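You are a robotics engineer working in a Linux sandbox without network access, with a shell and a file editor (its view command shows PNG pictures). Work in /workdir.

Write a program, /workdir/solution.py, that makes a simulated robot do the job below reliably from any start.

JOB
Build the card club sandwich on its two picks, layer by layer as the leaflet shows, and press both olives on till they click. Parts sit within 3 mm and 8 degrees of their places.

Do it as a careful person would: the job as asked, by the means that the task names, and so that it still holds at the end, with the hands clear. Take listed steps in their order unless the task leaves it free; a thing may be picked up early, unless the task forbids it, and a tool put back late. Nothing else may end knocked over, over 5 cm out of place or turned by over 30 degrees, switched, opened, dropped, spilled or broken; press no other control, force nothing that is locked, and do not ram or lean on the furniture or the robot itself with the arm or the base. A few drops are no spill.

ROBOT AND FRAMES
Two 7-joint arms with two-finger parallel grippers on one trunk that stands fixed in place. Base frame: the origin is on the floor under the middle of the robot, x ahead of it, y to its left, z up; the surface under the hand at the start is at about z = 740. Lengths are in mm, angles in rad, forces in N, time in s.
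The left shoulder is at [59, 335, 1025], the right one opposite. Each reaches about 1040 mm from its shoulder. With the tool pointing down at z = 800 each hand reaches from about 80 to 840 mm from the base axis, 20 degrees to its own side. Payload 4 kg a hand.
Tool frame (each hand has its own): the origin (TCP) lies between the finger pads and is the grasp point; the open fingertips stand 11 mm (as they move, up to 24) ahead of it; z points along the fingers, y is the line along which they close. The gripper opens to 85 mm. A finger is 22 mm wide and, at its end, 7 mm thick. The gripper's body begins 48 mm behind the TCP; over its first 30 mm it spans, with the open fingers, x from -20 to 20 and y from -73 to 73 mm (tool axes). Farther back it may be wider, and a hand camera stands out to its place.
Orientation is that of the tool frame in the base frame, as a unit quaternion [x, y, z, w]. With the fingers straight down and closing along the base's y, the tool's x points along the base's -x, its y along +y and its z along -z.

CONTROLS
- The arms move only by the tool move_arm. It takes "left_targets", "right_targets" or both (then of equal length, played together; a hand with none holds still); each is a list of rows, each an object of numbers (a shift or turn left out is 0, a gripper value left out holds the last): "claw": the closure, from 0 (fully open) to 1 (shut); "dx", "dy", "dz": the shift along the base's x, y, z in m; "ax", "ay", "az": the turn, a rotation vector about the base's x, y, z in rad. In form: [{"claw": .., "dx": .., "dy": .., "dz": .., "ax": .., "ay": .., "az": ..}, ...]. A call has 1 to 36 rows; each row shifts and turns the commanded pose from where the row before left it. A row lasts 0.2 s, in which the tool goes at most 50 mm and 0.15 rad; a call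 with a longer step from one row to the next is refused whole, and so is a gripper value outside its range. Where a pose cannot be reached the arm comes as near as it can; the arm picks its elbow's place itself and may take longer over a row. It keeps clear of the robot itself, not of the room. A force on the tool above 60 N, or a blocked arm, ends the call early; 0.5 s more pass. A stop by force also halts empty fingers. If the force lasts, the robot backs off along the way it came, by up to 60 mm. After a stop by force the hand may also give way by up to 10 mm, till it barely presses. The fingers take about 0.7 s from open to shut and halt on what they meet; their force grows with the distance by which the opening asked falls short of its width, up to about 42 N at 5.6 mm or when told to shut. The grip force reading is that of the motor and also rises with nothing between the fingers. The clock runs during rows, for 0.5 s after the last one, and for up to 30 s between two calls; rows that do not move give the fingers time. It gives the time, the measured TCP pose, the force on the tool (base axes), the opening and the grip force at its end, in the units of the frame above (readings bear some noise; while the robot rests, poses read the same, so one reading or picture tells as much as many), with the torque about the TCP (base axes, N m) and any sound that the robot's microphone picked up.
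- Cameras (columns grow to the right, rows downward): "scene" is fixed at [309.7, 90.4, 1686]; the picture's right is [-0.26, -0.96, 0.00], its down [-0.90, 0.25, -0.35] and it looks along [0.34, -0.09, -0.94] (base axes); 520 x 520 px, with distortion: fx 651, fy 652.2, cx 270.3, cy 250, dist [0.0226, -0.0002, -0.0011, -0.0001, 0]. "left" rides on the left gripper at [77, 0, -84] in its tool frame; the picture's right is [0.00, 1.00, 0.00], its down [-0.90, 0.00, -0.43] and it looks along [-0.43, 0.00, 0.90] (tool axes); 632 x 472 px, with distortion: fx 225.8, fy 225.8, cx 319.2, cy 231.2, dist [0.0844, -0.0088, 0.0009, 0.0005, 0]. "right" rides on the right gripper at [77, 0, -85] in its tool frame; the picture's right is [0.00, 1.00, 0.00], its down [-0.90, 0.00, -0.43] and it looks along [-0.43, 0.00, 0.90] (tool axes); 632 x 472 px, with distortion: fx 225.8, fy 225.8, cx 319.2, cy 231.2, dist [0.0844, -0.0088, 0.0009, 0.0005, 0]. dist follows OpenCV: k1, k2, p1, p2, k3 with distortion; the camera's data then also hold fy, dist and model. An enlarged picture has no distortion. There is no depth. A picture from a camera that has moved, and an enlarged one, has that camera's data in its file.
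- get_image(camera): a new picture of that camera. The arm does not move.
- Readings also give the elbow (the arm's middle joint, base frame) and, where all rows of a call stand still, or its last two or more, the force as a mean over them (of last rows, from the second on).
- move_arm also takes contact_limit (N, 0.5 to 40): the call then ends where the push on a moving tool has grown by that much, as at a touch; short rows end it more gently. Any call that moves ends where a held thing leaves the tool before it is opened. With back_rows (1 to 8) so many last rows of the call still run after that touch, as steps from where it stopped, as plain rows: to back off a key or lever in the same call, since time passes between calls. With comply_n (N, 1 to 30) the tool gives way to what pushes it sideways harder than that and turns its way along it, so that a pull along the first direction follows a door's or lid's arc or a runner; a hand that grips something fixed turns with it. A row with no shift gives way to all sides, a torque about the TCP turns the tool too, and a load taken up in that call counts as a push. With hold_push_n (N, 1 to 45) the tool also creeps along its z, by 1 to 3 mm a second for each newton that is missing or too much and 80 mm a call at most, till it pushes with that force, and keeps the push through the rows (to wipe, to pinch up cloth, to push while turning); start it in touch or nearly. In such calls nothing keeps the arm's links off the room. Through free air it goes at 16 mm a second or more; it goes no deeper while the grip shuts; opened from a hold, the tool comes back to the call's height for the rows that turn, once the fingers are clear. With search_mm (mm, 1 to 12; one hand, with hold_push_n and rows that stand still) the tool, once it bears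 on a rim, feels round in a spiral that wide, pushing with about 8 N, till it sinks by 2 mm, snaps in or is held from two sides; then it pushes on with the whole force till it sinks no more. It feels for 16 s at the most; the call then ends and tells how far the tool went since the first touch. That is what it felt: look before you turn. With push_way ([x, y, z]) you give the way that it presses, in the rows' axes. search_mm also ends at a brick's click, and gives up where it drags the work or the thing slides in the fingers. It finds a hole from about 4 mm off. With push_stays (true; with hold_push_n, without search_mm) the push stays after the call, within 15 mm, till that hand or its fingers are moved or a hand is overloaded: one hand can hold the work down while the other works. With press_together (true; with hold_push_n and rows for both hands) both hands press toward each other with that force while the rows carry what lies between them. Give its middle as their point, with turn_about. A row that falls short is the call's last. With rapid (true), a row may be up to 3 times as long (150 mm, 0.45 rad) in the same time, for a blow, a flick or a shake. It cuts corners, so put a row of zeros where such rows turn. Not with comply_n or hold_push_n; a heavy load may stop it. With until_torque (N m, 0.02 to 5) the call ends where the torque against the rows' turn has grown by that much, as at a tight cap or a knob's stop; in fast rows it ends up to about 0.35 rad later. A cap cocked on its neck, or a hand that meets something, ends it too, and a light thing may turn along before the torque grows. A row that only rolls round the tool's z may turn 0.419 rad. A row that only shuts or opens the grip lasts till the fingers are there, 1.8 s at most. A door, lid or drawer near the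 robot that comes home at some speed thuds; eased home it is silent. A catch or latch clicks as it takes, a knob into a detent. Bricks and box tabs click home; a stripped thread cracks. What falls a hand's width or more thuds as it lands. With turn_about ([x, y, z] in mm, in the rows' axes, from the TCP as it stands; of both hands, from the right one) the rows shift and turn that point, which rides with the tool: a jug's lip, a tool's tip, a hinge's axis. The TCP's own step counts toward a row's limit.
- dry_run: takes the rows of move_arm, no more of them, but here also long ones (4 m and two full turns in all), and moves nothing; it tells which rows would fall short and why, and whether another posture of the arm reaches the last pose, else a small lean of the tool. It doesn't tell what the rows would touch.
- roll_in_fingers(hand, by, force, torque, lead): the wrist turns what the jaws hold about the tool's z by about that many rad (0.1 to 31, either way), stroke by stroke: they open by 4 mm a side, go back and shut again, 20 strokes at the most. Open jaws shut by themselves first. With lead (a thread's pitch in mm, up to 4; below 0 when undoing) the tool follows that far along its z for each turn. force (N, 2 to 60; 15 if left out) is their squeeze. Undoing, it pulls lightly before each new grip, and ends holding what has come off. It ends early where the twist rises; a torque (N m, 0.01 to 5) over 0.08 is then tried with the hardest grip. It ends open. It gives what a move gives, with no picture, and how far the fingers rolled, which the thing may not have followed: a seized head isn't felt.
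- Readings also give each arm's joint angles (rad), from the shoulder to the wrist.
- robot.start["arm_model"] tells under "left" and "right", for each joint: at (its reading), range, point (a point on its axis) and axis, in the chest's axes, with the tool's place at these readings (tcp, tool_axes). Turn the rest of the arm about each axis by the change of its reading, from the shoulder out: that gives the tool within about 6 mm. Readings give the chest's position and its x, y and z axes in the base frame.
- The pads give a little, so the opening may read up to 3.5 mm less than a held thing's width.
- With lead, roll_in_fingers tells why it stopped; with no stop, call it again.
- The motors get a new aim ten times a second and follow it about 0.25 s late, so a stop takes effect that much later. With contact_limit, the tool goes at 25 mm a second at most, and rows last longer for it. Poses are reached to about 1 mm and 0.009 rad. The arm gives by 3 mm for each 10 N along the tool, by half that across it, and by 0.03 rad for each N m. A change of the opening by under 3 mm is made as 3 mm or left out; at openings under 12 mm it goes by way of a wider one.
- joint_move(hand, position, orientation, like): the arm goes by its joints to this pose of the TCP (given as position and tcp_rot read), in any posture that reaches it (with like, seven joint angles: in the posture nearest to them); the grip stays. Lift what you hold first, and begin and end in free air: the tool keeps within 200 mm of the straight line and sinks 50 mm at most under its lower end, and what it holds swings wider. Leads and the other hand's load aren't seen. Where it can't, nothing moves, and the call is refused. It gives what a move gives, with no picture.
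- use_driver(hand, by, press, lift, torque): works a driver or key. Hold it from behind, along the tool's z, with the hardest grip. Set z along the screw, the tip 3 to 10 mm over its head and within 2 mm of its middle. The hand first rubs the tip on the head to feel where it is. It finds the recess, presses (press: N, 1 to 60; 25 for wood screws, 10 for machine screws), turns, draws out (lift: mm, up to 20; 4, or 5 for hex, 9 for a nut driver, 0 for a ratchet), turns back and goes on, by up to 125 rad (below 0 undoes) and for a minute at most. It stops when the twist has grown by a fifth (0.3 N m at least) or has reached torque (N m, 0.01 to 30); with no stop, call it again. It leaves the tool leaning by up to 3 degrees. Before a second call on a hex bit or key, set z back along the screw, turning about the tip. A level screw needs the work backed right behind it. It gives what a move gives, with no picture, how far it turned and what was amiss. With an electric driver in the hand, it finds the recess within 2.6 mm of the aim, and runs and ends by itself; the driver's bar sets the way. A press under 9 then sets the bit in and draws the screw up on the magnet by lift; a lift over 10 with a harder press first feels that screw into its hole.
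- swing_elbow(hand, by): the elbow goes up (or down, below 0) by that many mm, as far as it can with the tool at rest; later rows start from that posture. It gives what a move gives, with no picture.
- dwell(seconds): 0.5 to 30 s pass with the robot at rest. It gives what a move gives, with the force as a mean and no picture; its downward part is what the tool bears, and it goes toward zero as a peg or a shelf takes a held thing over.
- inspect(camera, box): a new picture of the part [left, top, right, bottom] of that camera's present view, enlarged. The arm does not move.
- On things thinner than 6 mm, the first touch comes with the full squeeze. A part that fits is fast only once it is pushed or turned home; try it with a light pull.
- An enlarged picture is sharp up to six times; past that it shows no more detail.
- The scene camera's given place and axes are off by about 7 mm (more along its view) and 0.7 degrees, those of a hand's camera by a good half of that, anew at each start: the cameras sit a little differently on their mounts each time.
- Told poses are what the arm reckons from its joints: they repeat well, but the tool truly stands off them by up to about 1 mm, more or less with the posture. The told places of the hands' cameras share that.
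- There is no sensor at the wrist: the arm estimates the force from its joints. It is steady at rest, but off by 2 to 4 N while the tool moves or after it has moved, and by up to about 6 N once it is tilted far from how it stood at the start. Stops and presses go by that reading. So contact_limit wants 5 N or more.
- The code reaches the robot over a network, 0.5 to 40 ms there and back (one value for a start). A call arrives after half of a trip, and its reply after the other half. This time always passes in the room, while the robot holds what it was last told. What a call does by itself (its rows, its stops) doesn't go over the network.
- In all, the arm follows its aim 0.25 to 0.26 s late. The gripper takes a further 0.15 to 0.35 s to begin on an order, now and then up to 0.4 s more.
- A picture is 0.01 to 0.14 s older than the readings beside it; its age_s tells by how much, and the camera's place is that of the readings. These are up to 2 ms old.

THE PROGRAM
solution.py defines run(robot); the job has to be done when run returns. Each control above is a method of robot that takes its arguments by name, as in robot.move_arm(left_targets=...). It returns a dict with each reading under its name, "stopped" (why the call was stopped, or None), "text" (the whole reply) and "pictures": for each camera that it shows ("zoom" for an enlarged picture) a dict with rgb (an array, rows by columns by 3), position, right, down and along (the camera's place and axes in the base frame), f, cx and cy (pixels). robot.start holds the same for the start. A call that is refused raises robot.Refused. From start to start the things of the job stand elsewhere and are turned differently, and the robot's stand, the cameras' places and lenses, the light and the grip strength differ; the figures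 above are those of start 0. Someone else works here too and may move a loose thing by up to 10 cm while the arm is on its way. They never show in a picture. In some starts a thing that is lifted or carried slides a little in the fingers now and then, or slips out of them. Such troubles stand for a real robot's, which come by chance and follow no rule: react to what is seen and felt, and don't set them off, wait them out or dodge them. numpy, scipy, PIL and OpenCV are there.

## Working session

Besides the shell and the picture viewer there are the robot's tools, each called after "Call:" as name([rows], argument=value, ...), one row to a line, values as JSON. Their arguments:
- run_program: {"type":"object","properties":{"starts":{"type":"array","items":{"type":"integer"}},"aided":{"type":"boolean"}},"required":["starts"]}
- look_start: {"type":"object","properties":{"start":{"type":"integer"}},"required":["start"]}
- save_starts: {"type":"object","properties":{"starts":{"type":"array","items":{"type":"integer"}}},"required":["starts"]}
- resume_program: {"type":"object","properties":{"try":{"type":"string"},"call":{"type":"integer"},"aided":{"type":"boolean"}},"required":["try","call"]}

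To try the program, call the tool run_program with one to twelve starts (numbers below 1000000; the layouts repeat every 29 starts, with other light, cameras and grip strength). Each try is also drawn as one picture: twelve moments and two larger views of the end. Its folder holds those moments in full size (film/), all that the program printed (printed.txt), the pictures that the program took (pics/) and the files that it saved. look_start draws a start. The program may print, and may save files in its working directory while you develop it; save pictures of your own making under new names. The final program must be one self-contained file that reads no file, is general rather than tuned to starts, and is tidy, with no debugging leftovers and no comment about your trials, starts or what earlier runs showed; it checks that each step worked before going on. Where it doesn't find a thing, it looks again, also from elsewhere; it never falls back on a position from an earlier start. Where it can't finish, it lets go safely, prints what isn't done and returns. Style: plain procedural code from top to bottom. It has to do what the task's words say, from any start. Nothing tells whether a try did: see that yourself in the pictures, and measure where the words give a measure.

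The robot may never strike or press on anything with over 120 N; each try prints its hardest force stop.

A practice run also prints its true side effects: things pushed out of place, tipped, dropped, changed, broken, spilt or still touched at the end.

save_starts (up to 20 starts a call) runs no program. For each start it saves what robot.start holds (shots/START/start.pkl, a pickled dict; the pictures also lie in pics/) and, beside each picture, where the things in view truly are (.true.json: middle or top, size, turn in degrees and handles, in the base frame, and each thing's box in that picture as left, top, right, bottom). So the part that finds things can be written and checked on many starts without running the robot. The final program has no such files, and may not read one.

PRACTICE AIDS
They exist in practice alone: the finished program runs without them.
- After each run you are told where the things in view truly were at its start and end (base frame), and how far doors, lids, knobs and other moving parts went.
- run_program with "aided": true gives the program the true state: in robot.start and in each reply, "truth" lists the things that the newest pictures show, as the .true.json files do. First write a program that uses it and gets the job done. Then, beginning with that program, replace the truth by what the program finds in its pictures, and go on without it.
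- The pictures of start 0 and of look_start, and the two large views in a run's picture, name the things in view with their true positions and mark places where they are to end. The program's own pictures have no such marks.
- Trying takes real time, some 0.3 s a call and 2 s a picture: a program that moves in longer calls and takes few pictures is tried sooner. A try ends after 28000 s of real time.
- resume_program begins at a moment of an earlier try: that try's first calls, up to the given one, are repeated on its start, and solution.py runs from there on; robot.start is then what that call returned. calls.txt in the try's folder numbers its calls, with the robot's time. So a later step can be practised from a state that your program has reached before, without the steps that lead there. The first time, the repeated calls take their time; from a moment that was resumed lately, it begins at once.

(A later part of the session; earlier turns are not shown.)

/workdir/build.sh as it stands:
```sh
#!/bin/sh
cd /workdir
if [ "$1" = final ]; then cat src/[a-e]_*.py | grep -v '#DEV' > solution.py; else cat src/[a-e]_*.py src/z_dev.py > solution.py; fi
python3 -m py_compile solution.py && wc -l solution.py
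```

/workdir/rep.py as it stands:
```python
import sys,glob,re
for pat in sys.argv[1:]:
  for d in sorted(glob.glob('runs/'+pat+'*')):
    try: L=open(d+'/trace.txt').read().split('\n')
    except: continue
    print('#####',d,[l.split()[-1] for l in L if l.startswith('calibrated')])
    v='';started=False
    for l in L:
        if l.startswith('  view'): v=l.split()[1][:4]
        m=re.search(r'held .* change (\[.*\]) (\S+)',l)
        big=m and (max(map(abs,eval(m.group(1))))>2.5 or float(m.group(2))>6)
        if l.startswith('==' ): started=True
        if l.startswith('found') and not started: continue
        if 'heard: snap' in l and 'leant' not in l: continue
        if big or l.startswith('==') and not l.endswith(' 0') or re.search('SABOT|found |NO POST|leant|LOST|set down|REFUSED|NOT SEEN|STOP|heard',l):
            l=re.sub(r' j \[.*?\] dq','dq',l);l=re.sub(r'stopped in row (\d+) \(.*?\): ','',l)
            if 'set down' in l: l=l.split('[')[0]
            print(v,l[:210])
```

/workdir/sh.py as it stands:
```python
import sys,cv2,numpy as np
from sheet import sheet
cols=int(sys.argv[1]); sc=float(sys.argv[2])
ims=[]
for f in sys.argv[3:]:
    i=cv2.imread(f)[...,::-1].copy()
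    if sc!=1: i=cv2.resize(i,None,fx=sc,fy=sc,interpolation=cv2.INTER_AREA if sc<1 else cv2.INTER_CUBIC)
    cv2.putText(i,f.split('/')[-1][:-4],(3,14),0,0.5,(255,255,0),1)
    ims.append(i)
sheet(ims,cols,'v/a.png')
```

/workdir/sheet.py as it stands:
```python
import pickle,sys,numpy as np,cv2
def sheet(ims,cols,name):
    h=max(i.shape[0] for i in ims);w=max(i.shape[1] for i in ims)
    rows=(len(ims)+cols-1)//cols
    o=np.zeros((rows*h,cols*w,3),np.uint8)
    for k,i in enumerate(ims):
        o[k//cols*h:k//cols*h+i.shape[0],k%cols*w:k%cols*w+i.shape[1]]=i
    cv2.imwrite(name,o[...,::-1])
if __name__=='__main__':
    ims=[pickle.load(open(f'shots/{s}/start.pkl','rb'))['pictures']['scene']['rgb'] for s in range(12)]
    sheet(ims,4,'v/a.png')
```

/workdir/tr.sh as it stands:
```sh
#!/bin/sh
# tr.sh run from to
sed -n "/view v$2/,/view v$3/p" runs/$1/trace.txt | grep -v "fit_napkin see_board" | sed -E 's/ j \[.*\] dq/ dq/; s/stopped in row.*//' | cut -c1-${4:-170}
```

```bash
cd /workdir; python3 rep.py 033 | cut -c1-140; ./tr.sh 032_start36181 016 018 200 | grep -v "fit \|olive 0\.\|olive 1\."| head -20; python3 sh.py 3 0.7 runs/032_start36181/v014*.jpg runs/032_start36181/v017*.jpg runs/032_start36181/v033*.jpg; grep -n "^found\|fit_board" runs/032_start36181/trace.txt | sed -n '12,22p' | cut -c1-140
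```

```text
##### runs/033_start519568 ['0.31', '0.3']
v021 found cheese [681.5, -57.2, 759.6] yaw -46.4 z [0.27, 0.25, 0.93]
v041 == second olive 1
v044 found second olive [765.6, -322.9, 754.0] yaw -46.7 z [-0.73, -0.69, 0.0]
v046   held second olive [2.9, -0.8, 14.0] yaw 89.5 z [-1.0, -0.01, -0.02] change [2.7, -0.76, -0.98] 45.55
v046 set down second olive 
v046 == second olive 2
  view v016_locate
found second olive [660.0, -124.0, 753.9] yaw 32.2 z [-0.53, 0.85, 0.0]
  grasp second olive 13.82 right [660.2, -124.3, 771.7] yaw 122.2 z [0.14, -0.22, -0.97] 17.84
  t=914.9 claw r [429.9, -469.8, 1000.6] err [0.0, 0.0, 0.0] F [-0.3, 0.2, -0.7] gap 30.8 0.1   
  t=919.3 cross l [430.0, 470.0, 1000.0] err [-0.4, 0.1, 0.1] F [1.9, -0.7, -0.7] gap 52.0 0.0 dq 0.06  
  t=923.5 cross r [655.8, -117.3, 885.2] err [0.1, 0.2, -0.4] F [1.9, 0.5, 0.5] gap 30.8 0.0 dq 0.01  
  t=927.5 move r [655.8, -117.3, 802.6] err [-0.1, 0.0, 0.4] F [1.6, 2.0, 0.7] gap 30.8 0.0   
  view v017_take
    hole 1.04
  grasp second olive 12.83 right [660.8, -124.7, 771.7] yaw 120.8 z [0.13, -0.22, -0.97] 17.84
  t=929.4 move r [658.4, -120.7, 789.1] err [-0.0, 0.0, -0.2] F [1.7, 1.3, 0.7] gap 30.8 0.1   
  t=930.9 move r [660.8, -124.7, 771.7] err [1.6, 3.2, 11.5] F [1.0, 1.2, 1.7] gap 30.8 0.1  STOP 
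  t=932.0 move r [656.6, -117.6, 802.6] err [-0.4, 0.5, -0.2] F [0.3, 0.3, -0.4] gap 30.8 0.1   
== second olive 1
  t=933.8 move r [656.2, -117.1, 885.2] err [0.2, 0.1, 0.5] F [2.0, 0.4, 0.4] gap 30.8 0.0   
  t=940.9 cross r [550.6, -124.4, 1010.0] err [0.2, -0.5, -0.1] F [2.1, 2.0, -0.4] gap 30.8 0.0 dq 0.04  
  view v018_survey
63:    fit fit_napkin fit_board [668.9, -25.2, 760.3] yaw 176.0 z [0.0, -0.01, 1.0] moved [0.0, 0.0, 0.0] hit 117 / 117
70:    fit fit_napkin fit_board [666.3, -28.5, 759.9] yaw 175.5 z [0.0, -0.0, 1.0] moved [-0.01, -0.01, -0.01] hit 114 / 114
76:    fit fit_napkin fit_board [669.4, -33.0, 761.2] yaw 175.6 z [0.0, -0.0, 1.0] moved [0.0, -0.01, -0.02] hit 116 / 116
83:    fit fit_napkin fit_board [669.6, -28.2, 764.0] yaw 176.4 z [0.0, 0.0, 1.0] moved [-0.01, 0.0, 0.03] hit 123 / 124
91:found second olive [660.0, -124.0, 753.9] yaw 32.2 z [-0.53, 0.85, 0.0]
115:    fit fit_napkin fit_board [670.8, -28.8, 763.8] yaw 175.5 z [0.0, -0.0, 1.0] moved [-0.0, -0.01, 0.03] hit 116 / 116
124:found second olive [659.6, -124.0, 753.9] yaw 32.4 z [-0.54, 0.84, 0.0]
147:    fit fit_napkin fit_board [670.9, -28.8, 763.7] yaw 175.5 z [0.0, -0.0, 1.0] moved [0.0, 0.0, -0.01] hit 116 / 116
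156:found second olive [659.7, -124.0, 753.9] yaw 32.4 z [-0.54, 0.84, 0.0]
179:    fit fit_napkin fit_board [671.1, -28.9, 763.9] yaw 175.5 z [0.0, -0.0, 1.0] moved [-0.0, 0.0, 0.0] hit 118 / 118
188:found second olive [659.7, -124.1, 753.9] yaw 32.4 z [-0.54, 0.84, 0.0]
```

View /workdir/v/a.png

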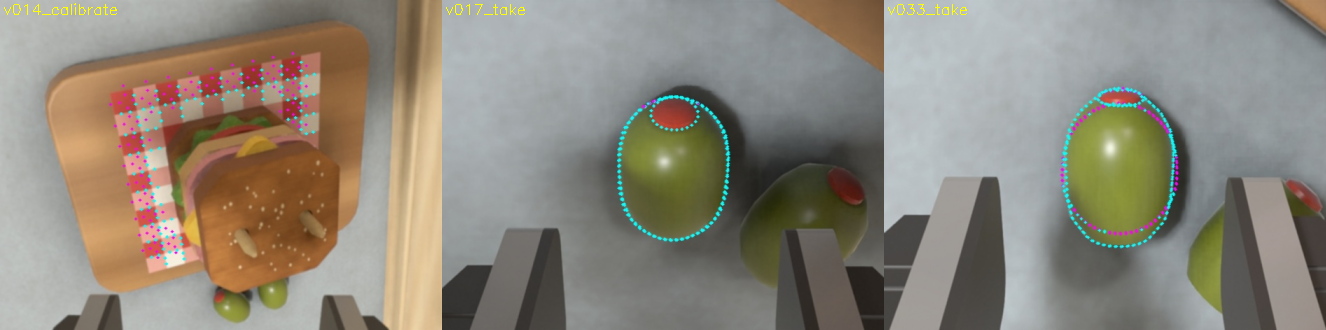

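```bash
cd /workdir; ./build.sh; rm -rf src_034; cp -r src src_034; grep -n "^SABOTAGE" solution.py; python3 - <<'E'
import random,glob
used={int(d.split('start')[1]) for d in glob.glob('runs/*start*')}
random.seed(341)
lays=list(range(29)); random.shuffle(lays); lays+=random.sample(range(29),7)
out=[]
for lay in lays:
    while True:
        n=random.randrange(100,34000)*29+lay
        if n not in used: out.append(n); break
for i in range(0,36,12): print(out[i:i+12],[n%29 for n in out[i:i+12]])
E
```

```text
1388 solution.py
1366:SABOTAGE = 0
[30540, 516662, 408390, 960496, 485823, 84212, 615515, 454923, 542500, 317659, 370191, 143932] [3, 27, 12, 16, 15, 25, 19, 0, 26, 22, 6, 5]
[600775, 687149, 704626, 217275, 29532, 715763, 473098, 277967, 825476, 782109, 534226, 432124] [11, 23, 13, 7, 10, 14, 21, 2, 20, 8, 17, 24]
[880731, 346873, 416178, 699895, 425796, 880178, 15196, 289302, 162351, 518626, 118477, 704019] [1, 4, 28, 9, 18, 28, 0, 27, 9, 19, 12, 15]
```

Call:
run_program(starts=[30540,516662,408390,960496,485823,84212,615515,454923,542500,317659,370191,143932])

```text
start 30540: the program ran to its end; ended at 535 s after 293 calls; force stops 0; side effects: none; picture: runs/034_start30540/film.png
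truly, at the start (base frame, mm): sandwich board with two picks middle [673.0, -41.0, 788.0], turned -19.0 degrees; card lettuce leaf middle [705.0, -290.0, 755.0], turned -82.0 degrees; card tomato round middle [600.0, 110.0, 756.0], turned -102.0 degrees; card onion round middle [600.0, -190.0, 755.0], turned -75.0 degrees; pale card toast middle [705.0, 210.0, 757.0], turned -96.0 degrees; thick card ham middle [600.0, -290.0, 755.0], turned -80.0 degrees; thick card cheese middle [705.0, 110.0, 755.0], turned -104.0 degrees; seeded card toast middle [600.0, 210.0, 757.0], turned -85.0 degrees; wooden olive middle [803.0, -135.0, 749.0], turned 75.0 degrees; wooden olive middle [805.0, -196.0, 749.0], turned 93.0 degrees; sandwich project tray middle [645.0, -40.0, 748.0], turned -90.0 degrees
truly, at the end (base frame, mm): sandwich board with two picks middle [673.0, -42.0, 788.0], turned -19.0 degrees; card lettuce leaf middle [672.0, -42.0, 774.0], turned -19.0 degrees; card tomato round middle [672.0, -41.0, 780.0], turned -17.0 degrees; card onion round middle [672.0, -42.0, 785.0], turned -19.0 degrees; pale card toast middle [672.0, -42.0, 792.0], turned -19.0 degrees; thick card ham middle [672.0, -42.0, 799.0], turned -19.0 degrees; thick card cheese middle [672.0, -42.0, 804.0], turned -17.0 degrees; seeded card toast middle [673.0, -41.0, 811.0], turned -19.0 degrees; wooden olive middle [686.0, -46.0, 830.0], turned -97.0 degrees; wooden olive middle [659.0, -37.0, 830.0], turned 160.0 degrees
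The sandwich is built and both olives have clicked.

start 516662: the program ran to its end; ended at 484 s after 261 calls; force stops 0; side effects: none; picture: runs/034_start516662/film.png
truly, at the start (base frame, mm): sandwich board with two picks middle [648.0, -160.0, 788.0], turned 164.0 degrees; card lettuce leaf middle [705.0, -390.0, 755.0], turned -82.0 degrees; card tomato round middle [600.0, 10.0, 756.0], turned -102.0 degrees; card onion round middle [600.0, -290.0, 755.0], turned -75.0 degrees; pale card toast middle [705.0, 110.0, 757.0], turned -96.0 degrees; thick card ham middle [600.0, -390.0, 755.0], turned -80.0 degrees; thick card cheese middle [705.0, 10.0, 755.0], turned -104.0 degrees; seeded card toast middle [600.0, 110.0, 757.0], turned -85.0 degrees; wooden olive middle [761.0, -216.0, 754.0], turned 171.0 degrees; wooden olive middle [746.0, -328.0, 754.0], turned 150.0 degrees; sandwich project tray middle [645.0, -140.0, 748.0], turned -90.0 degrees
truly, at the end (base frame, mm): sandwich board with two picks middle [648.0, -159.0, 788.0], turned 164.0 degrees; card lettuce leaf middle [648.0, -159.0, 774.0], turned 164.0 degrees; card tomato round middle [649.0, -160.0, 780.0], turned 164.0 degrees; card onion round middle [648.0, -159.0, 785.0], turned 163.0 degrees; pale card toast middle [649.0, -159.0, 792.0], turned 165.0 degrees; thick card ham middle [648.0, -159.0, 799.0], turned 165.0 degrees; thick card cheese middle [648.0, -159.0, 804.0], turned 165.0 degrees; seeded card toast middle [649.0, -159.0, 811.0], turned 165.0 degrees; wooden olive middle [662.0, -163.0, 830.0], turned -74.0 degrees; wooden olive middle [635.0, -156.0, 830.0], turned -179.0 degrees
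The sandwich is built and both olives have clicked.

start 408390: the program ran to its end; ended at 502 s after 262 calls; force stops 0; side effects: none; picture: runs/034_start408390/film.png
truly, at the start (base frame, mm): sandwich board with two picks middle [624.0, -22.0, 788.0], turned 89.0 degrees; card lettuce leaf middle [705.0, -290.0, 755.0], turned -82.0 degrees; card tomato round middle [600.0, 110.0, 756.0], turned -102.0 degrees; card onion round middle [600.0, -190.0, 755.0], turned -75.0 degrees; pale card toast middle [705.0, 210.0, 757.0], turned -96.0 degrees; thick card ham middle [600.0, -290.0, 755.0], turned -80.0 degrees; thick card cheese middle [705.0, 110.0, 755.0], turned -104.0 degrees; seeded card toast middle [600.0, 210.0, 757.0], turned -85.0 degrees; wooden olive middle [803.0, -164.0, 749.0], turned 169.0 degrees; wooden olive middle [742.0, -161.0, 754.0], turned 62.0 degrees; sandwich project tray middle [645.0, -40.0, 748.0], turned -90.0 degrees; club sandwich leaflet middle [927.0, -40.0, 873.0], turned -90.0 degrees
truly, at the end (base frame, mm): sandwich board with two picks middle [625.0, -22.0, 788.0], turned 89.0 degrees; card lettuce leaf middle [624.0, -22.0, 774.0], turned 89.0 degrees; card tomato round middle [625.0, -22.0, 780.0], turned 89.0 degrees; card onion round middle [625.0, -22.0, 785.0], turned 89.0 degrees; pale card toast middle [625.0, -22.0, 792.0], turned 89.0 degrees; thick card ham middle [625.0, -22.0, 799.0], turned 90.0 degrees; thick card cheese middle [625.0, -22.0, 804.0], turned 90.0 degrees; seeded card toast middle [625.0, -22.0, 811.0], turned 90.0 degrees; wooden olive middle [625.0, -8.0, 830.0], turned -81.0 degrees; wooden olive middle [624.0, -36.0, 830.0], turned -92.0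 degrees
The sandwich is built and both olives have clicked.

start 960496: the program ran to its end; ended at 454 s after 260 calls; force stops 0; side effects: none; picture: runs/034_start960496/film.png
truly, at the start (base frame, mm): sandwich board with two picks middle [627.0, -18.0, 788.0], turned 6.0 degrees; card lettuce leaf middle [705.0, -240.0, 755.0], turned -82.0 degrees; card tomato round middle [600.0, 160.0, 756.0], turned -102.0 degrees; card onion round middle [600.0, -140.0, 755.0], turned -75.0 degrees; pale card toast middle [705.0, 260.0, 757.0], turned -96.0 degrees; thick card ham middle [600.0, -240.0, 755.0], turned -80.0 degrees; thick card cheese middle [705.0, 160.0, 755.0], turned -104.0 degrees; seeded card toast middle [600.0, 260.0, 757.0], turned -85.0 degrees; wooden olive middle [742.0, -135.0, 754.0], turned 101.0 degrees; wooden olive middle [710.0, -170.0, 757.0], turned 90.0 degrees; sandwich project tray middle [645.0, 10.0, 748.0], turned -90.0 degrees
truly, at the end (base frame, mm): sandwich board with two picks middle [625.0, -18.0, 788.0], turned 6.0 degrees; card lettuce leaf middle [624.0, -18.0, 774.0], turned 7.0 degrees; card tomato round middle [625.0, -18.0, 780.0], turned 5.0 degrees; card onion round middle [625.0, -18.0, 785.0], turned 7.0 degrees; pale card toast middle [625.0, -18.0, 792.0], turned 6.0 degrees; thick card ham middle [625.0, -18.0, 799.0], turned 6.0 degrees; thick card cheese middle [625.0, -18.0, 804.0], turned 6.0 degrees; seeded card toast middle [625.0, -18.0, 811.0], turned 6.0 degrees; wooden olive middle [639.0, -16.0, 830.0], turned -175.0 degrees; wooden olive middle [611.0, -19.0, 830.0], turned 101.0 degrees
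The sandwich is built and both olives have clicked.

start 485823: the program ran to its end; ended at 492 s after 275 calls; force stops 0; side effects: none; picture: runs/034_start485823/film.png
truly, at the start (base frame, mm): sandwich board with two picks middle [695.0, 5.0, 788.0], turned -91.0 degrees; card lettuce leaf middle [751.0, -246.0, 755.0], turned -83.0 degrees; card tomato round middle [652.0, 156.0, 756.0], turned -103.0 degrees; card onion round middle [648.0, -144.0, 755.0], turned -76.0 degrees; pale card toast middle [759.0, 254.0, 757.0], turned -97.0 degrees; thick card ham middle [646.0, -244.0, 755.0], turned -81.0 degrees; thick card cheese middle [757.0, 154.0, 755.0], turned -105.0 degrees; seeded card toast middle [654.0, 256.0, 757.0], turned -86.0 degrees; wooden olive middle [792.0, -99.0, 754.0], turned 73.0 degrees; wooden olive middle [712.0, -164.0, 754.0], turned -178.0 degrees; sandwich project tray middle [695.0, 5.0, 748.0], turned -91.0 degrees
truly, at the end (base frame, mm): sandwich board with two picks middle [763.0, 10.0, 788.0], turned -91.0 degrees; card lettuce leaf middle [763.0, 10.0, 774.0], turned -91.0 degrees; card tomato round middle [762.0, 10.0, 780.0], turned -91.0 degrees; card onion round middle [763.0, 11.0, 785.0], turned -91.0 degrees; pale card toast middle [762.0, 10.0, 792.0], turned -91.0 degrees; thick card ham middle [763.0, 10.0, 799.0], turned -91.0 degrees; thick card cheese middle [763.0, 10.0, 804.0], turned -91.0 degrees; seeded card toast middle [763.0, 11.0, 811.0], turned -91.0 degrees; wooden olive middle [762.0, -4.0, 830.0], turned -136.0 degrees; wooden olive middle [763.0, 24.0, 830.0], turned -175.0 degrees
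The sandwich is built and both olives have clicked.

start 84212: the program ran to its end; ended at 499 s after 289 calls; force stops 0; side effects: none; picture: runs/034_start84212/film.png
truly, at the start (base frame, mm): sandwich board with two picks middle [645.0, -40.0, 788.0], turned -90.0 degrees; card lettuce leaf middle [705.0, -290.0, 755.0], turned -82.0 degrees; card tomato round middle [600.0, 110.0, 756.0], turned -102.0 degrees; card onion round middle [600.0, -190.0, 755.0], turned -75.0 degrees; pale card toast middle [705.0, 210.0, 757.0], turned -96.0 degrees; thick card ham middle [600.0, -290.0, 755.0], turned -80.0 degrees; thick card cheese middle [705.0, 110.0, 755.0], turned -104.0 degrees; seeded card toast middle [600.0, 210.0, 757.0], turned -85.0 degrees; wooden olive middle [760.0, -163.0, 754.0], turned 28.0 degrees; wooden olive middle [763.0, -239.0, 754.0], turned -46.0 degrees; sandwich project tray middle [645.0, -40.0, 748.0], turned -90.0 degrees
truly, at the end (base frame, mm): sandwich board with two picks middle [646.0, -40.0, 788.0], turned -91.0 degrees; card lettuce leaf middle [646.0, -40.0, 774.0], turned -91.0 degrees; card tomato round middle [646.0, -40.0, 780.0], turned -91.0 degrees; card onion round middle [646.0, -40.0, 785.0], turned -91.0 degrees; pale card toast middle [646.0, -40.0, 792.0], turned -91.0 degrees; thick card ham middle [646.0, -40.0, 799.0], turned -92.0 degrees; thick card cheese middle [646.0, -41.0, 804.0], turned -91.0 degrees; seeded card toast middle [646.0, -41.0, 811.0], turned -91.0 degrees; wooden olive middle [646.0, -54.0, 830.0], turned -93.0 degrees; wooden olive middle [646.0, -26.0, 830.0], turned 122.0 degrees
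The sandwich is built and both olives have clicked.

start 615515: the program ran to its end; ended at 485 s after 285 calls; force stops 0; side effects: none; picture: runs/034_start615515/film.png
truly, at the start (base frame, mm): sandwich board with two picks middle [695.0, 60.0, 788.0], turned -90.0 degrees; card lettuce leaf middle [755.0, -190.0, 755.0], turned -82.0 degrees; card tomato round middle [650.0, 210.0, 756.0], turned -102.0 degrees; card onion round middle [650.0, -90.0, 755.0], turned -75.0 degrees; pale card toast middle [755.0, 310.0, 757.0], turned -96.0 degrees; thick card ham middle [650.0, -190.0, 755.0], turned -80.0 degrees; thick card cheese middle [755.0, 210.0, 755.0], turned -104.0 degrees; seeded card toast middle [650.0, 310.0, 757.0], turned -85.0 degrees; wooden olive middle [799.0, -32.0, 754.0], turned -55.0 degrees; wooden olive middle [718.0, -93.0, 754.0], turned 105.0 degrees; sandwich project tray middle [695.0, 60.0, 748.0], turned -90.0 degrees
truly, at the end (base frame, mm): sandwich board with two picks middle [696.0, 60.0, 788.0], turned -90.0 degrees; card lettuce leaf middle [696.0, 60.0, 774.0], turned -90.0 degrees; card tomato round middle [696.0, 60.0, 780.0], turned -90.0 degrees; card onion round middle [696.0, 61.0, 785.0], turned -90.0 degrees; pale card toast middle [696.0, 60.0, 792.0], turned -90.0 degrees; thick card ham middle [696.0, 60.0, 799.0], turned -90.0 degrees; thick card cheese middle [697.0, 60.0, 804.0], turned -91.0 degrees; seeded card toast middle [696.0, 61.0, 811.0], turned -90.0 degrees; wooden olive middle [696.0, 74.0, 830.0], turned 150.0 degrees; wooden olive middle [696.0, 46.0, 830.0], turned 74.0 degrees
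The sandwich is built and both olives have clicked.

start 454923: the program ran to its end; ended at 467 s after 272 calls; force stops 0; side effects: none; picture: runs/034_start454923/film.png
truly, at the start (base frame, mm): sandwich board with two picks middle [683.0, -49.0, 788.0], turned -147.0 degrees; card lettuce leaf middle [705.0, -290.0, 755.0], turned -82.0 degrees; card tomato round middle [600.0, 110.0, 756.0], turned -102.0 degrees; card onion round middle [600.0, -190.0, 755.0], turned -75.0 degrees; pale card toast middle [705.0, 210.0, 757.0], turned -96.0 degrees; thick card ham middle [600.0, -290.0, 755.0], turned -80.0 degrees; thick card cheese middle [705.0, 110.0, 755.0], turned -104.0 degrees; seeded card toast middle [600.0, 210.0, 757.0], turned -85.0 degrees; wooden olive middle [710.0, -165.0, 757.0], turned 90.0 degrees; wooden olive middle [803.0, -197.0, 749.0], turned -150.0 degrees; sandwich project tray middle [645.0, -40.0, 748.0], turned -90.0 degrees
truly, at the end (base frame, mm): sandwich board with two picks middle [683.0, -50.0, 788.0], turned -147.0 degrees; card lettuce leaf middle [683.0, -50.0, 774.0], turned -147.0 degrees; card tomato round middle [683.0, -51.0, 780.0], turned -147.0 degrees; card onion round middle [683.0, -51.0, 785.0], turned -147.0 degrees; pale card toast middle [683.0, -51.0, 792.0], turned -147.0 degrees; thick card ham middle [682.0, -50.0, 799.0], turned -147.0 degrees; thick card cheese middle [683.0, -50.0, 804.0], turned -147.0 degrees; seeded card toast middle [683.0, -50.0, 811.0], turned -148.0 degrees; wooden olive middle [671.0, -58.0, 830.0], turned 106.0 degrees; wooden olive middle [694.0, -43.0, 830.0], turned 68.0 degrees
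The sandwich is built and both olives have clicked.

start 542500: the program ran to its end; ended at 452 s after 267 calls; force stops 0; side effects: none; picture: runs/034_start542500/film.png
truly, at the start (base frame, mm): sandwich board with two picks middle [645.0, -140.0, 788.0], turned -90.0 degrees; card lettuce leaf middle [705.0, -390.0, 755.0], turned -82.0 degrees; card tomato round middle [600.0, 10.0, 756.0], turned -102.0 degrees; card onion round middle [600.0, -290.0, 755.0], turned -75.0 degrees; pale card toast middle [705.0, 110.0, 757.0], turned -96.0 degrees; thick card ham middle [600.0, -390.0, 755.0], turned -80.0 degrees; thick card cheese middle [705.0, 10.0, 755.0], turned -104.0 degrees; seeded card toast middle [600.0, 110.0, 757.0], turned -85.0 degrees; wooden olive middle [759.0, -159.0, 754.0], turned 97.0 degrees; wooden olive middle [739.0, -274.0, 754.0], turned -77.0 degrees; sandwich project tray middle [645.0, -140.0, 748.0], turned -90.0 degrees
truly, at the end (base frame, mm): sandwich board with two picks middle [645.0, -140.0, 788.0], turned -90.0 degrees; card lettuce leaf middle [645.0, -140.0, 774.0], turned -91.0 degrees; card tomato round middle [645.0, -140.0, 780.0], turned -90.0 degrees; card onion round middle [645.0, -140.0, 785.0], turned -90.0 degrees; pale card toast middle [645.0, -140.0, 792.0], turned -90.0 degrees; thick card ham middle [645.0, -140.0, 799.0], turned -89.0 degrees; thick card cheese middle [646.0, -140.0, 804.0], turned -90.0 degrees; seeded card toast middle [645.0, -140.0, 811.0], turned -90.0 degrees; wooden olive middle [645.0, -126.0, 830.0], turned -103.0 degrees; wooden olive middle [645.0, -154.0, 830.0], turned -56.0 degrees
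The sandwich is built and both olives have clicked.

start 317659: the program ran to its end; ended at 436 s after 263 calls; force stops 0; side effects: none; picture: runs/034_start317659/film.png
truly, at the start (base frame, mm): sandwich board with two picks middle [648.0, -65.0, 788.0], turned -89.0 degrees; card lettuce leaf middle [711.0, -315.0, 755.0], turned -81.0 degrees; card tomato round middle [601.0, 84.0, 756.0], turned -101.0 degrees; card onion round middle [605.0, -216.0, 755.0], turned -74.0 degrees; pale card toast middle [705.0, 185.0, 757.0], turned -95.0 degrees; thick card ham middle [606.0, -316.0, 755.0], turned -79.0 degrees; thick card cheese middle [706.0, 85.0, 755.0], turned -103.0 degrees; seeded card toast middle [600.0, 184.0, 757.0], turned -84.0 degrees; wooden olive middle [706.0, -169.0, 754.0], turned 83.0 degrees; wooden olive middle [689.0, -228.0, 754.0], turned -69.0 degrees; sandwich project tray middle [648.0, -65.0, 748.0], turned -89.0 degrees
truly, at the end (base frame, mm): sandwich board with two picks middle [648.0, -67.0, 788.0], turned -89.0 degrees; card lettuce leaf middle [648.0, -68.0, 774.0], turned -90.0 degrees; card tomato round middle [648.0, -68.0, 780.0], turned -89.0 degrees; card onion round middle [648.0, -68.0, 785.0], turned -89.0 degrees; pale card toast middle [648.0, -68.0, 792.0], turned -89.0 degrees; thick card ham middle [648.0, -68.0, 799.0], turned -89.0 degrees; thick card cheese middle [648.0, -67.0, 804.0], turned -89.0 degrees; seeded card toast middle [649.0, -67.0, 811.0], turned -90.0 degrees; wooden olive middle [649.0, -81.0, 830.0], turned -92.0 degrees; wooden olive middle [648.0, -53.0, 830.0], turned 110.0 degrees
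The sandwich is built and both olives have clicked.

start 370191: the program ran to its end; ended at 530 s after 308 calls; force stops 0; side effects: none; picture: runs/034_start370191/film.png
truly, at the start (base frame, mm): sandwich board with two picks middle [620.0, -162.0, 788.0], turned -100.0 degrees; card lettuce leaf middle [711.0, -416.0, 755.0], turned -81.0 degrees; card tomato round middle [602.0, -17.0, 756.0], turned -101.0 degrees; card onion round middle [605.0, -317.0, 755.0], turned -74.0 degrees; pale card toast middle [706.0, 84.0, 757.0], turned -95.0 degrees; thick card ham middle [606.0, -417.0, 755.0], turned -79.0 degrees; thick card cheese middle [707.0, -16.0, 755.0], turned -103.0 degrees; seeded card toast middle [601.0, 83.0, 757.0], turned -84.0 degrees; wooden olive middle [762.0, -295.0, 754.0], turned -110.0 degrees; wooden olive middle [773.0, -346.0, 754.0], turned 116.0 degrees; sandwich project tray middle [648.0, -167.0, 748.0], turned -89.0 degrees
truly, at the end (base frame, mm): sandwich board with two picks middle [622.0, -163.0, 788.0], turned -100.0 degrees; card lettuce leaf middle [621.0, -163.0, 774.0], turned -99.0 degrees; card tomato round middle [622.0, -163.0, 780.0], turned -99.0 degrees; card onion round middle [621.0, -163.0, 785.0], turned -100.0 degrees; pale card toast middle [622.0, -163.0, 792.0], turned -99.0 degrees; thick card ham middle [622.0, -163.0, 799.0], turned -100.0 degrees; thick card cheese middle [622.0, -163.0, 804.0], turned -99.0 degrees; seeded card toast middle [622.0, -163.0, 811.0], turned -100.0 degrees; wooden olive middle [619.0, -177.0, 830.0], turned -103.0 degrees; wooden olive middle [624.0, -149.0, 830.0], turned -102.0 degrees
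The sandwich is built and both olives have clicked.

start 143932: the program ran to its end; ended at 467 s after 280 calls; force stops 0; side effects: none; picture: runs/034_start143932/film.png
truly, at the start (base frame, mm): sandwich board with two picks middle [645.0, 10.0, 788.0], turned -90.0 degrees; card lettuce leaf middle [705.0, -240.0, 755.0], turned -82.0 degrees; card tomato round middle [600.0, 160.0, 756.0], turned -102.0 degrees; card onion round middle [600.0, -140.0, 755.0], turned -75.0 degrees; pale card toast middle [705.0, 260.0, 757.0], turned -96.0 degrees; thick card ham middle [600.0, -240.0, 755.0], turned -80.0 degrees; thick card cheese middle [705.0, 160.0, 755.0], turned -104.0 degrees; seeded card toast middle [600.0, 260.0, 757.0], turned -85.0 degrees; wooden olive middle [799.0, -36.0, 749.0], turned 95.0 degrees; wooden olive middle [802.0, -183.0, 749.0], turned 135.0 degrees; sandwich project tray middle [645.0, 10.0, 748.0], turned -90.0 degrees
truly, at the end (base frame, mm): sandwich board with two picks middle [646.0, 10.0, 788.0], turned -90.0 degrees; card lettuce leaf middle [646.0, 11.0, 774.0], turned -90.0 degrees; card tomato round middle [646.0, 10.0, 780.0], turned -91.0 degrees; card onion round middle [646.0, 11.0, 785.0], turned -91.0 degrees; pale card toast middle [646.0, 11.0, 792.0], turned -91.0 degrees; thick card ham middle [646.0, 10.0, 799.0], turned -90.0 degrees; thick card cheese middle [646.0, 10.0, 804.0], turned -91.0 degrees; seeded card toast middle [646.0, 11.0, 811.0], turned -90.0 degrees; wooden olive middle [646.0, 24.0, 830.0], turned -102.0 degrees; wooden olive middle [646.0, -4.0, 830.0], turned -56.0 degrees
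The sandwich is built and both olives have clicked.
```

```bash
cd /workdir && python3 rep.py 034 | cut -c1-170 | head -80
```

```text
##### runs/034_start143932 ['0.26', '0.39']
v069 set down first olive 
v069 == first olive 1
v078   held second olive [0.0, -0.8, 16.7] yaw 102.9 z [0.98, -0.0, -0.2] change [-4.61, -0.75, -0.36] 45.45
##### runs/034_start30540 ['0.9', '0.33']
v069 set down first olive 
v069 == first olive 1
v078 set down second olive 
v078 == second olive 1
##### runs/034_start317659 ['0.37', '0.34']
v041   held onion [0.5, -0.1, 15.8] yaw 30.2 z [0.01, -0.0, -1.0] change [0.61, 0.42, 2.58] 2.2
v054   held ham [-0.9, -0.8, 14.0] yaw 90.2 z [-0.0, 0.0, -1.0] change [-0.09, -0.83, 2.79] 0.49
##### runs/034_start370191 ['0.27', '0.2']
v044 LOST pale toast
v044 == pale toast 1
v044   t=223.4 cross l [593.6, 83.5, 1010.0] err [110.0, -0.1, -128.3] F [1.0, -0.9, -0.8] gap 51.2 0.0dq 0.41 STOP stopped (left hand): the held thing left the tool; the
v047 found pale toast [711.9, 81.1, 758.3] yaw -90.2 z [0.0, 0.0, 1.0]
v073 set down first olive 
v073 == first olive 1
v083 set down second olive 
v083 == second olive 1
##### runs/034_start408390 ['0.27', '0.29']
##### runs/034_start454923 ['0.69', '0.87']
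v069   held first olive [-7.1, -1.3, 16.5] yaw 61.8 z [-0.92, 0.0, -0.4] change [-2.1, -1.33, -2.04] 16.88
v069 set down first olive 
v069 == first olive 1
##### runs/034_start485823 ['35.72', '0.32', '0.2']
v077 REFUSED 4 right [719.26, 25.48, 886.7] [0.67, 1.02, 0.0, 0.83, 0.48, 1.06, 2.02] [0.3, 0.7, -0.02, 1.52, 0.36, 0.44, -0.56] it found no way there; nothing moved
##### runs/034_start516662 ['0.27', '0.47']
v041   held onion [-0.4, -0.9, 12.6] yaw -52.0 z [0.0, -0.01, -1.0] change [-0.31, -1.96, -1.11] 7.99
##### runs/034_start542500 ['0.44', '0.46']
v068   held seeded toast [3.6, -1.0, 16.0] yaw 179.9 z [-0.01, 0.01, -1.0] change [3.77, -0.08, 5.6] 0.84
v082   held second olive [4.1, -1.2, 17.1] yaw -87.2 z [0.98, -0.01, -0.22] change [-0.69, -2.58, 0.22] 0.46
##### runs/034_start615515 ['0.22', '0.56']
v078 REFUSED 4 left [692.81, 103.78, 886.61] [0.13, 0.94, 0.0, 1.01, -0.54, 1.15, -1.49] [0.4, 1.06, -0.03, 0.75, -0.44, 1.03, 1.08] it found no way there; nothing moved
v083   t=447.1 move l [695.8, 62.9, 839.8] err [-0.6, 0.1, 2.3] F [0.0, -4.1, 2.0] gap 18.0 21.5  STOP the force on the tool changed by as much as was asked; the commande
##### runs/034_start84212 ['1.29', '0.33']
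v072   held first olive [-0.4, -0.8, 14.4] yaw -84.5 z [1.0, 0.0, -0.08] change [-5.48, -0.76, -1.02] 44.66
v080 set down second olive 
v080 == second olive 1
##### runs/034_start960496 ['0.22', '0.31']
v071   held first olive [-5.8, -0.9, 17.7] yaw -78.3 z [-0.64, 0.0, -0.77] change [-1.3, -0.4, -0.16] 8.84
```

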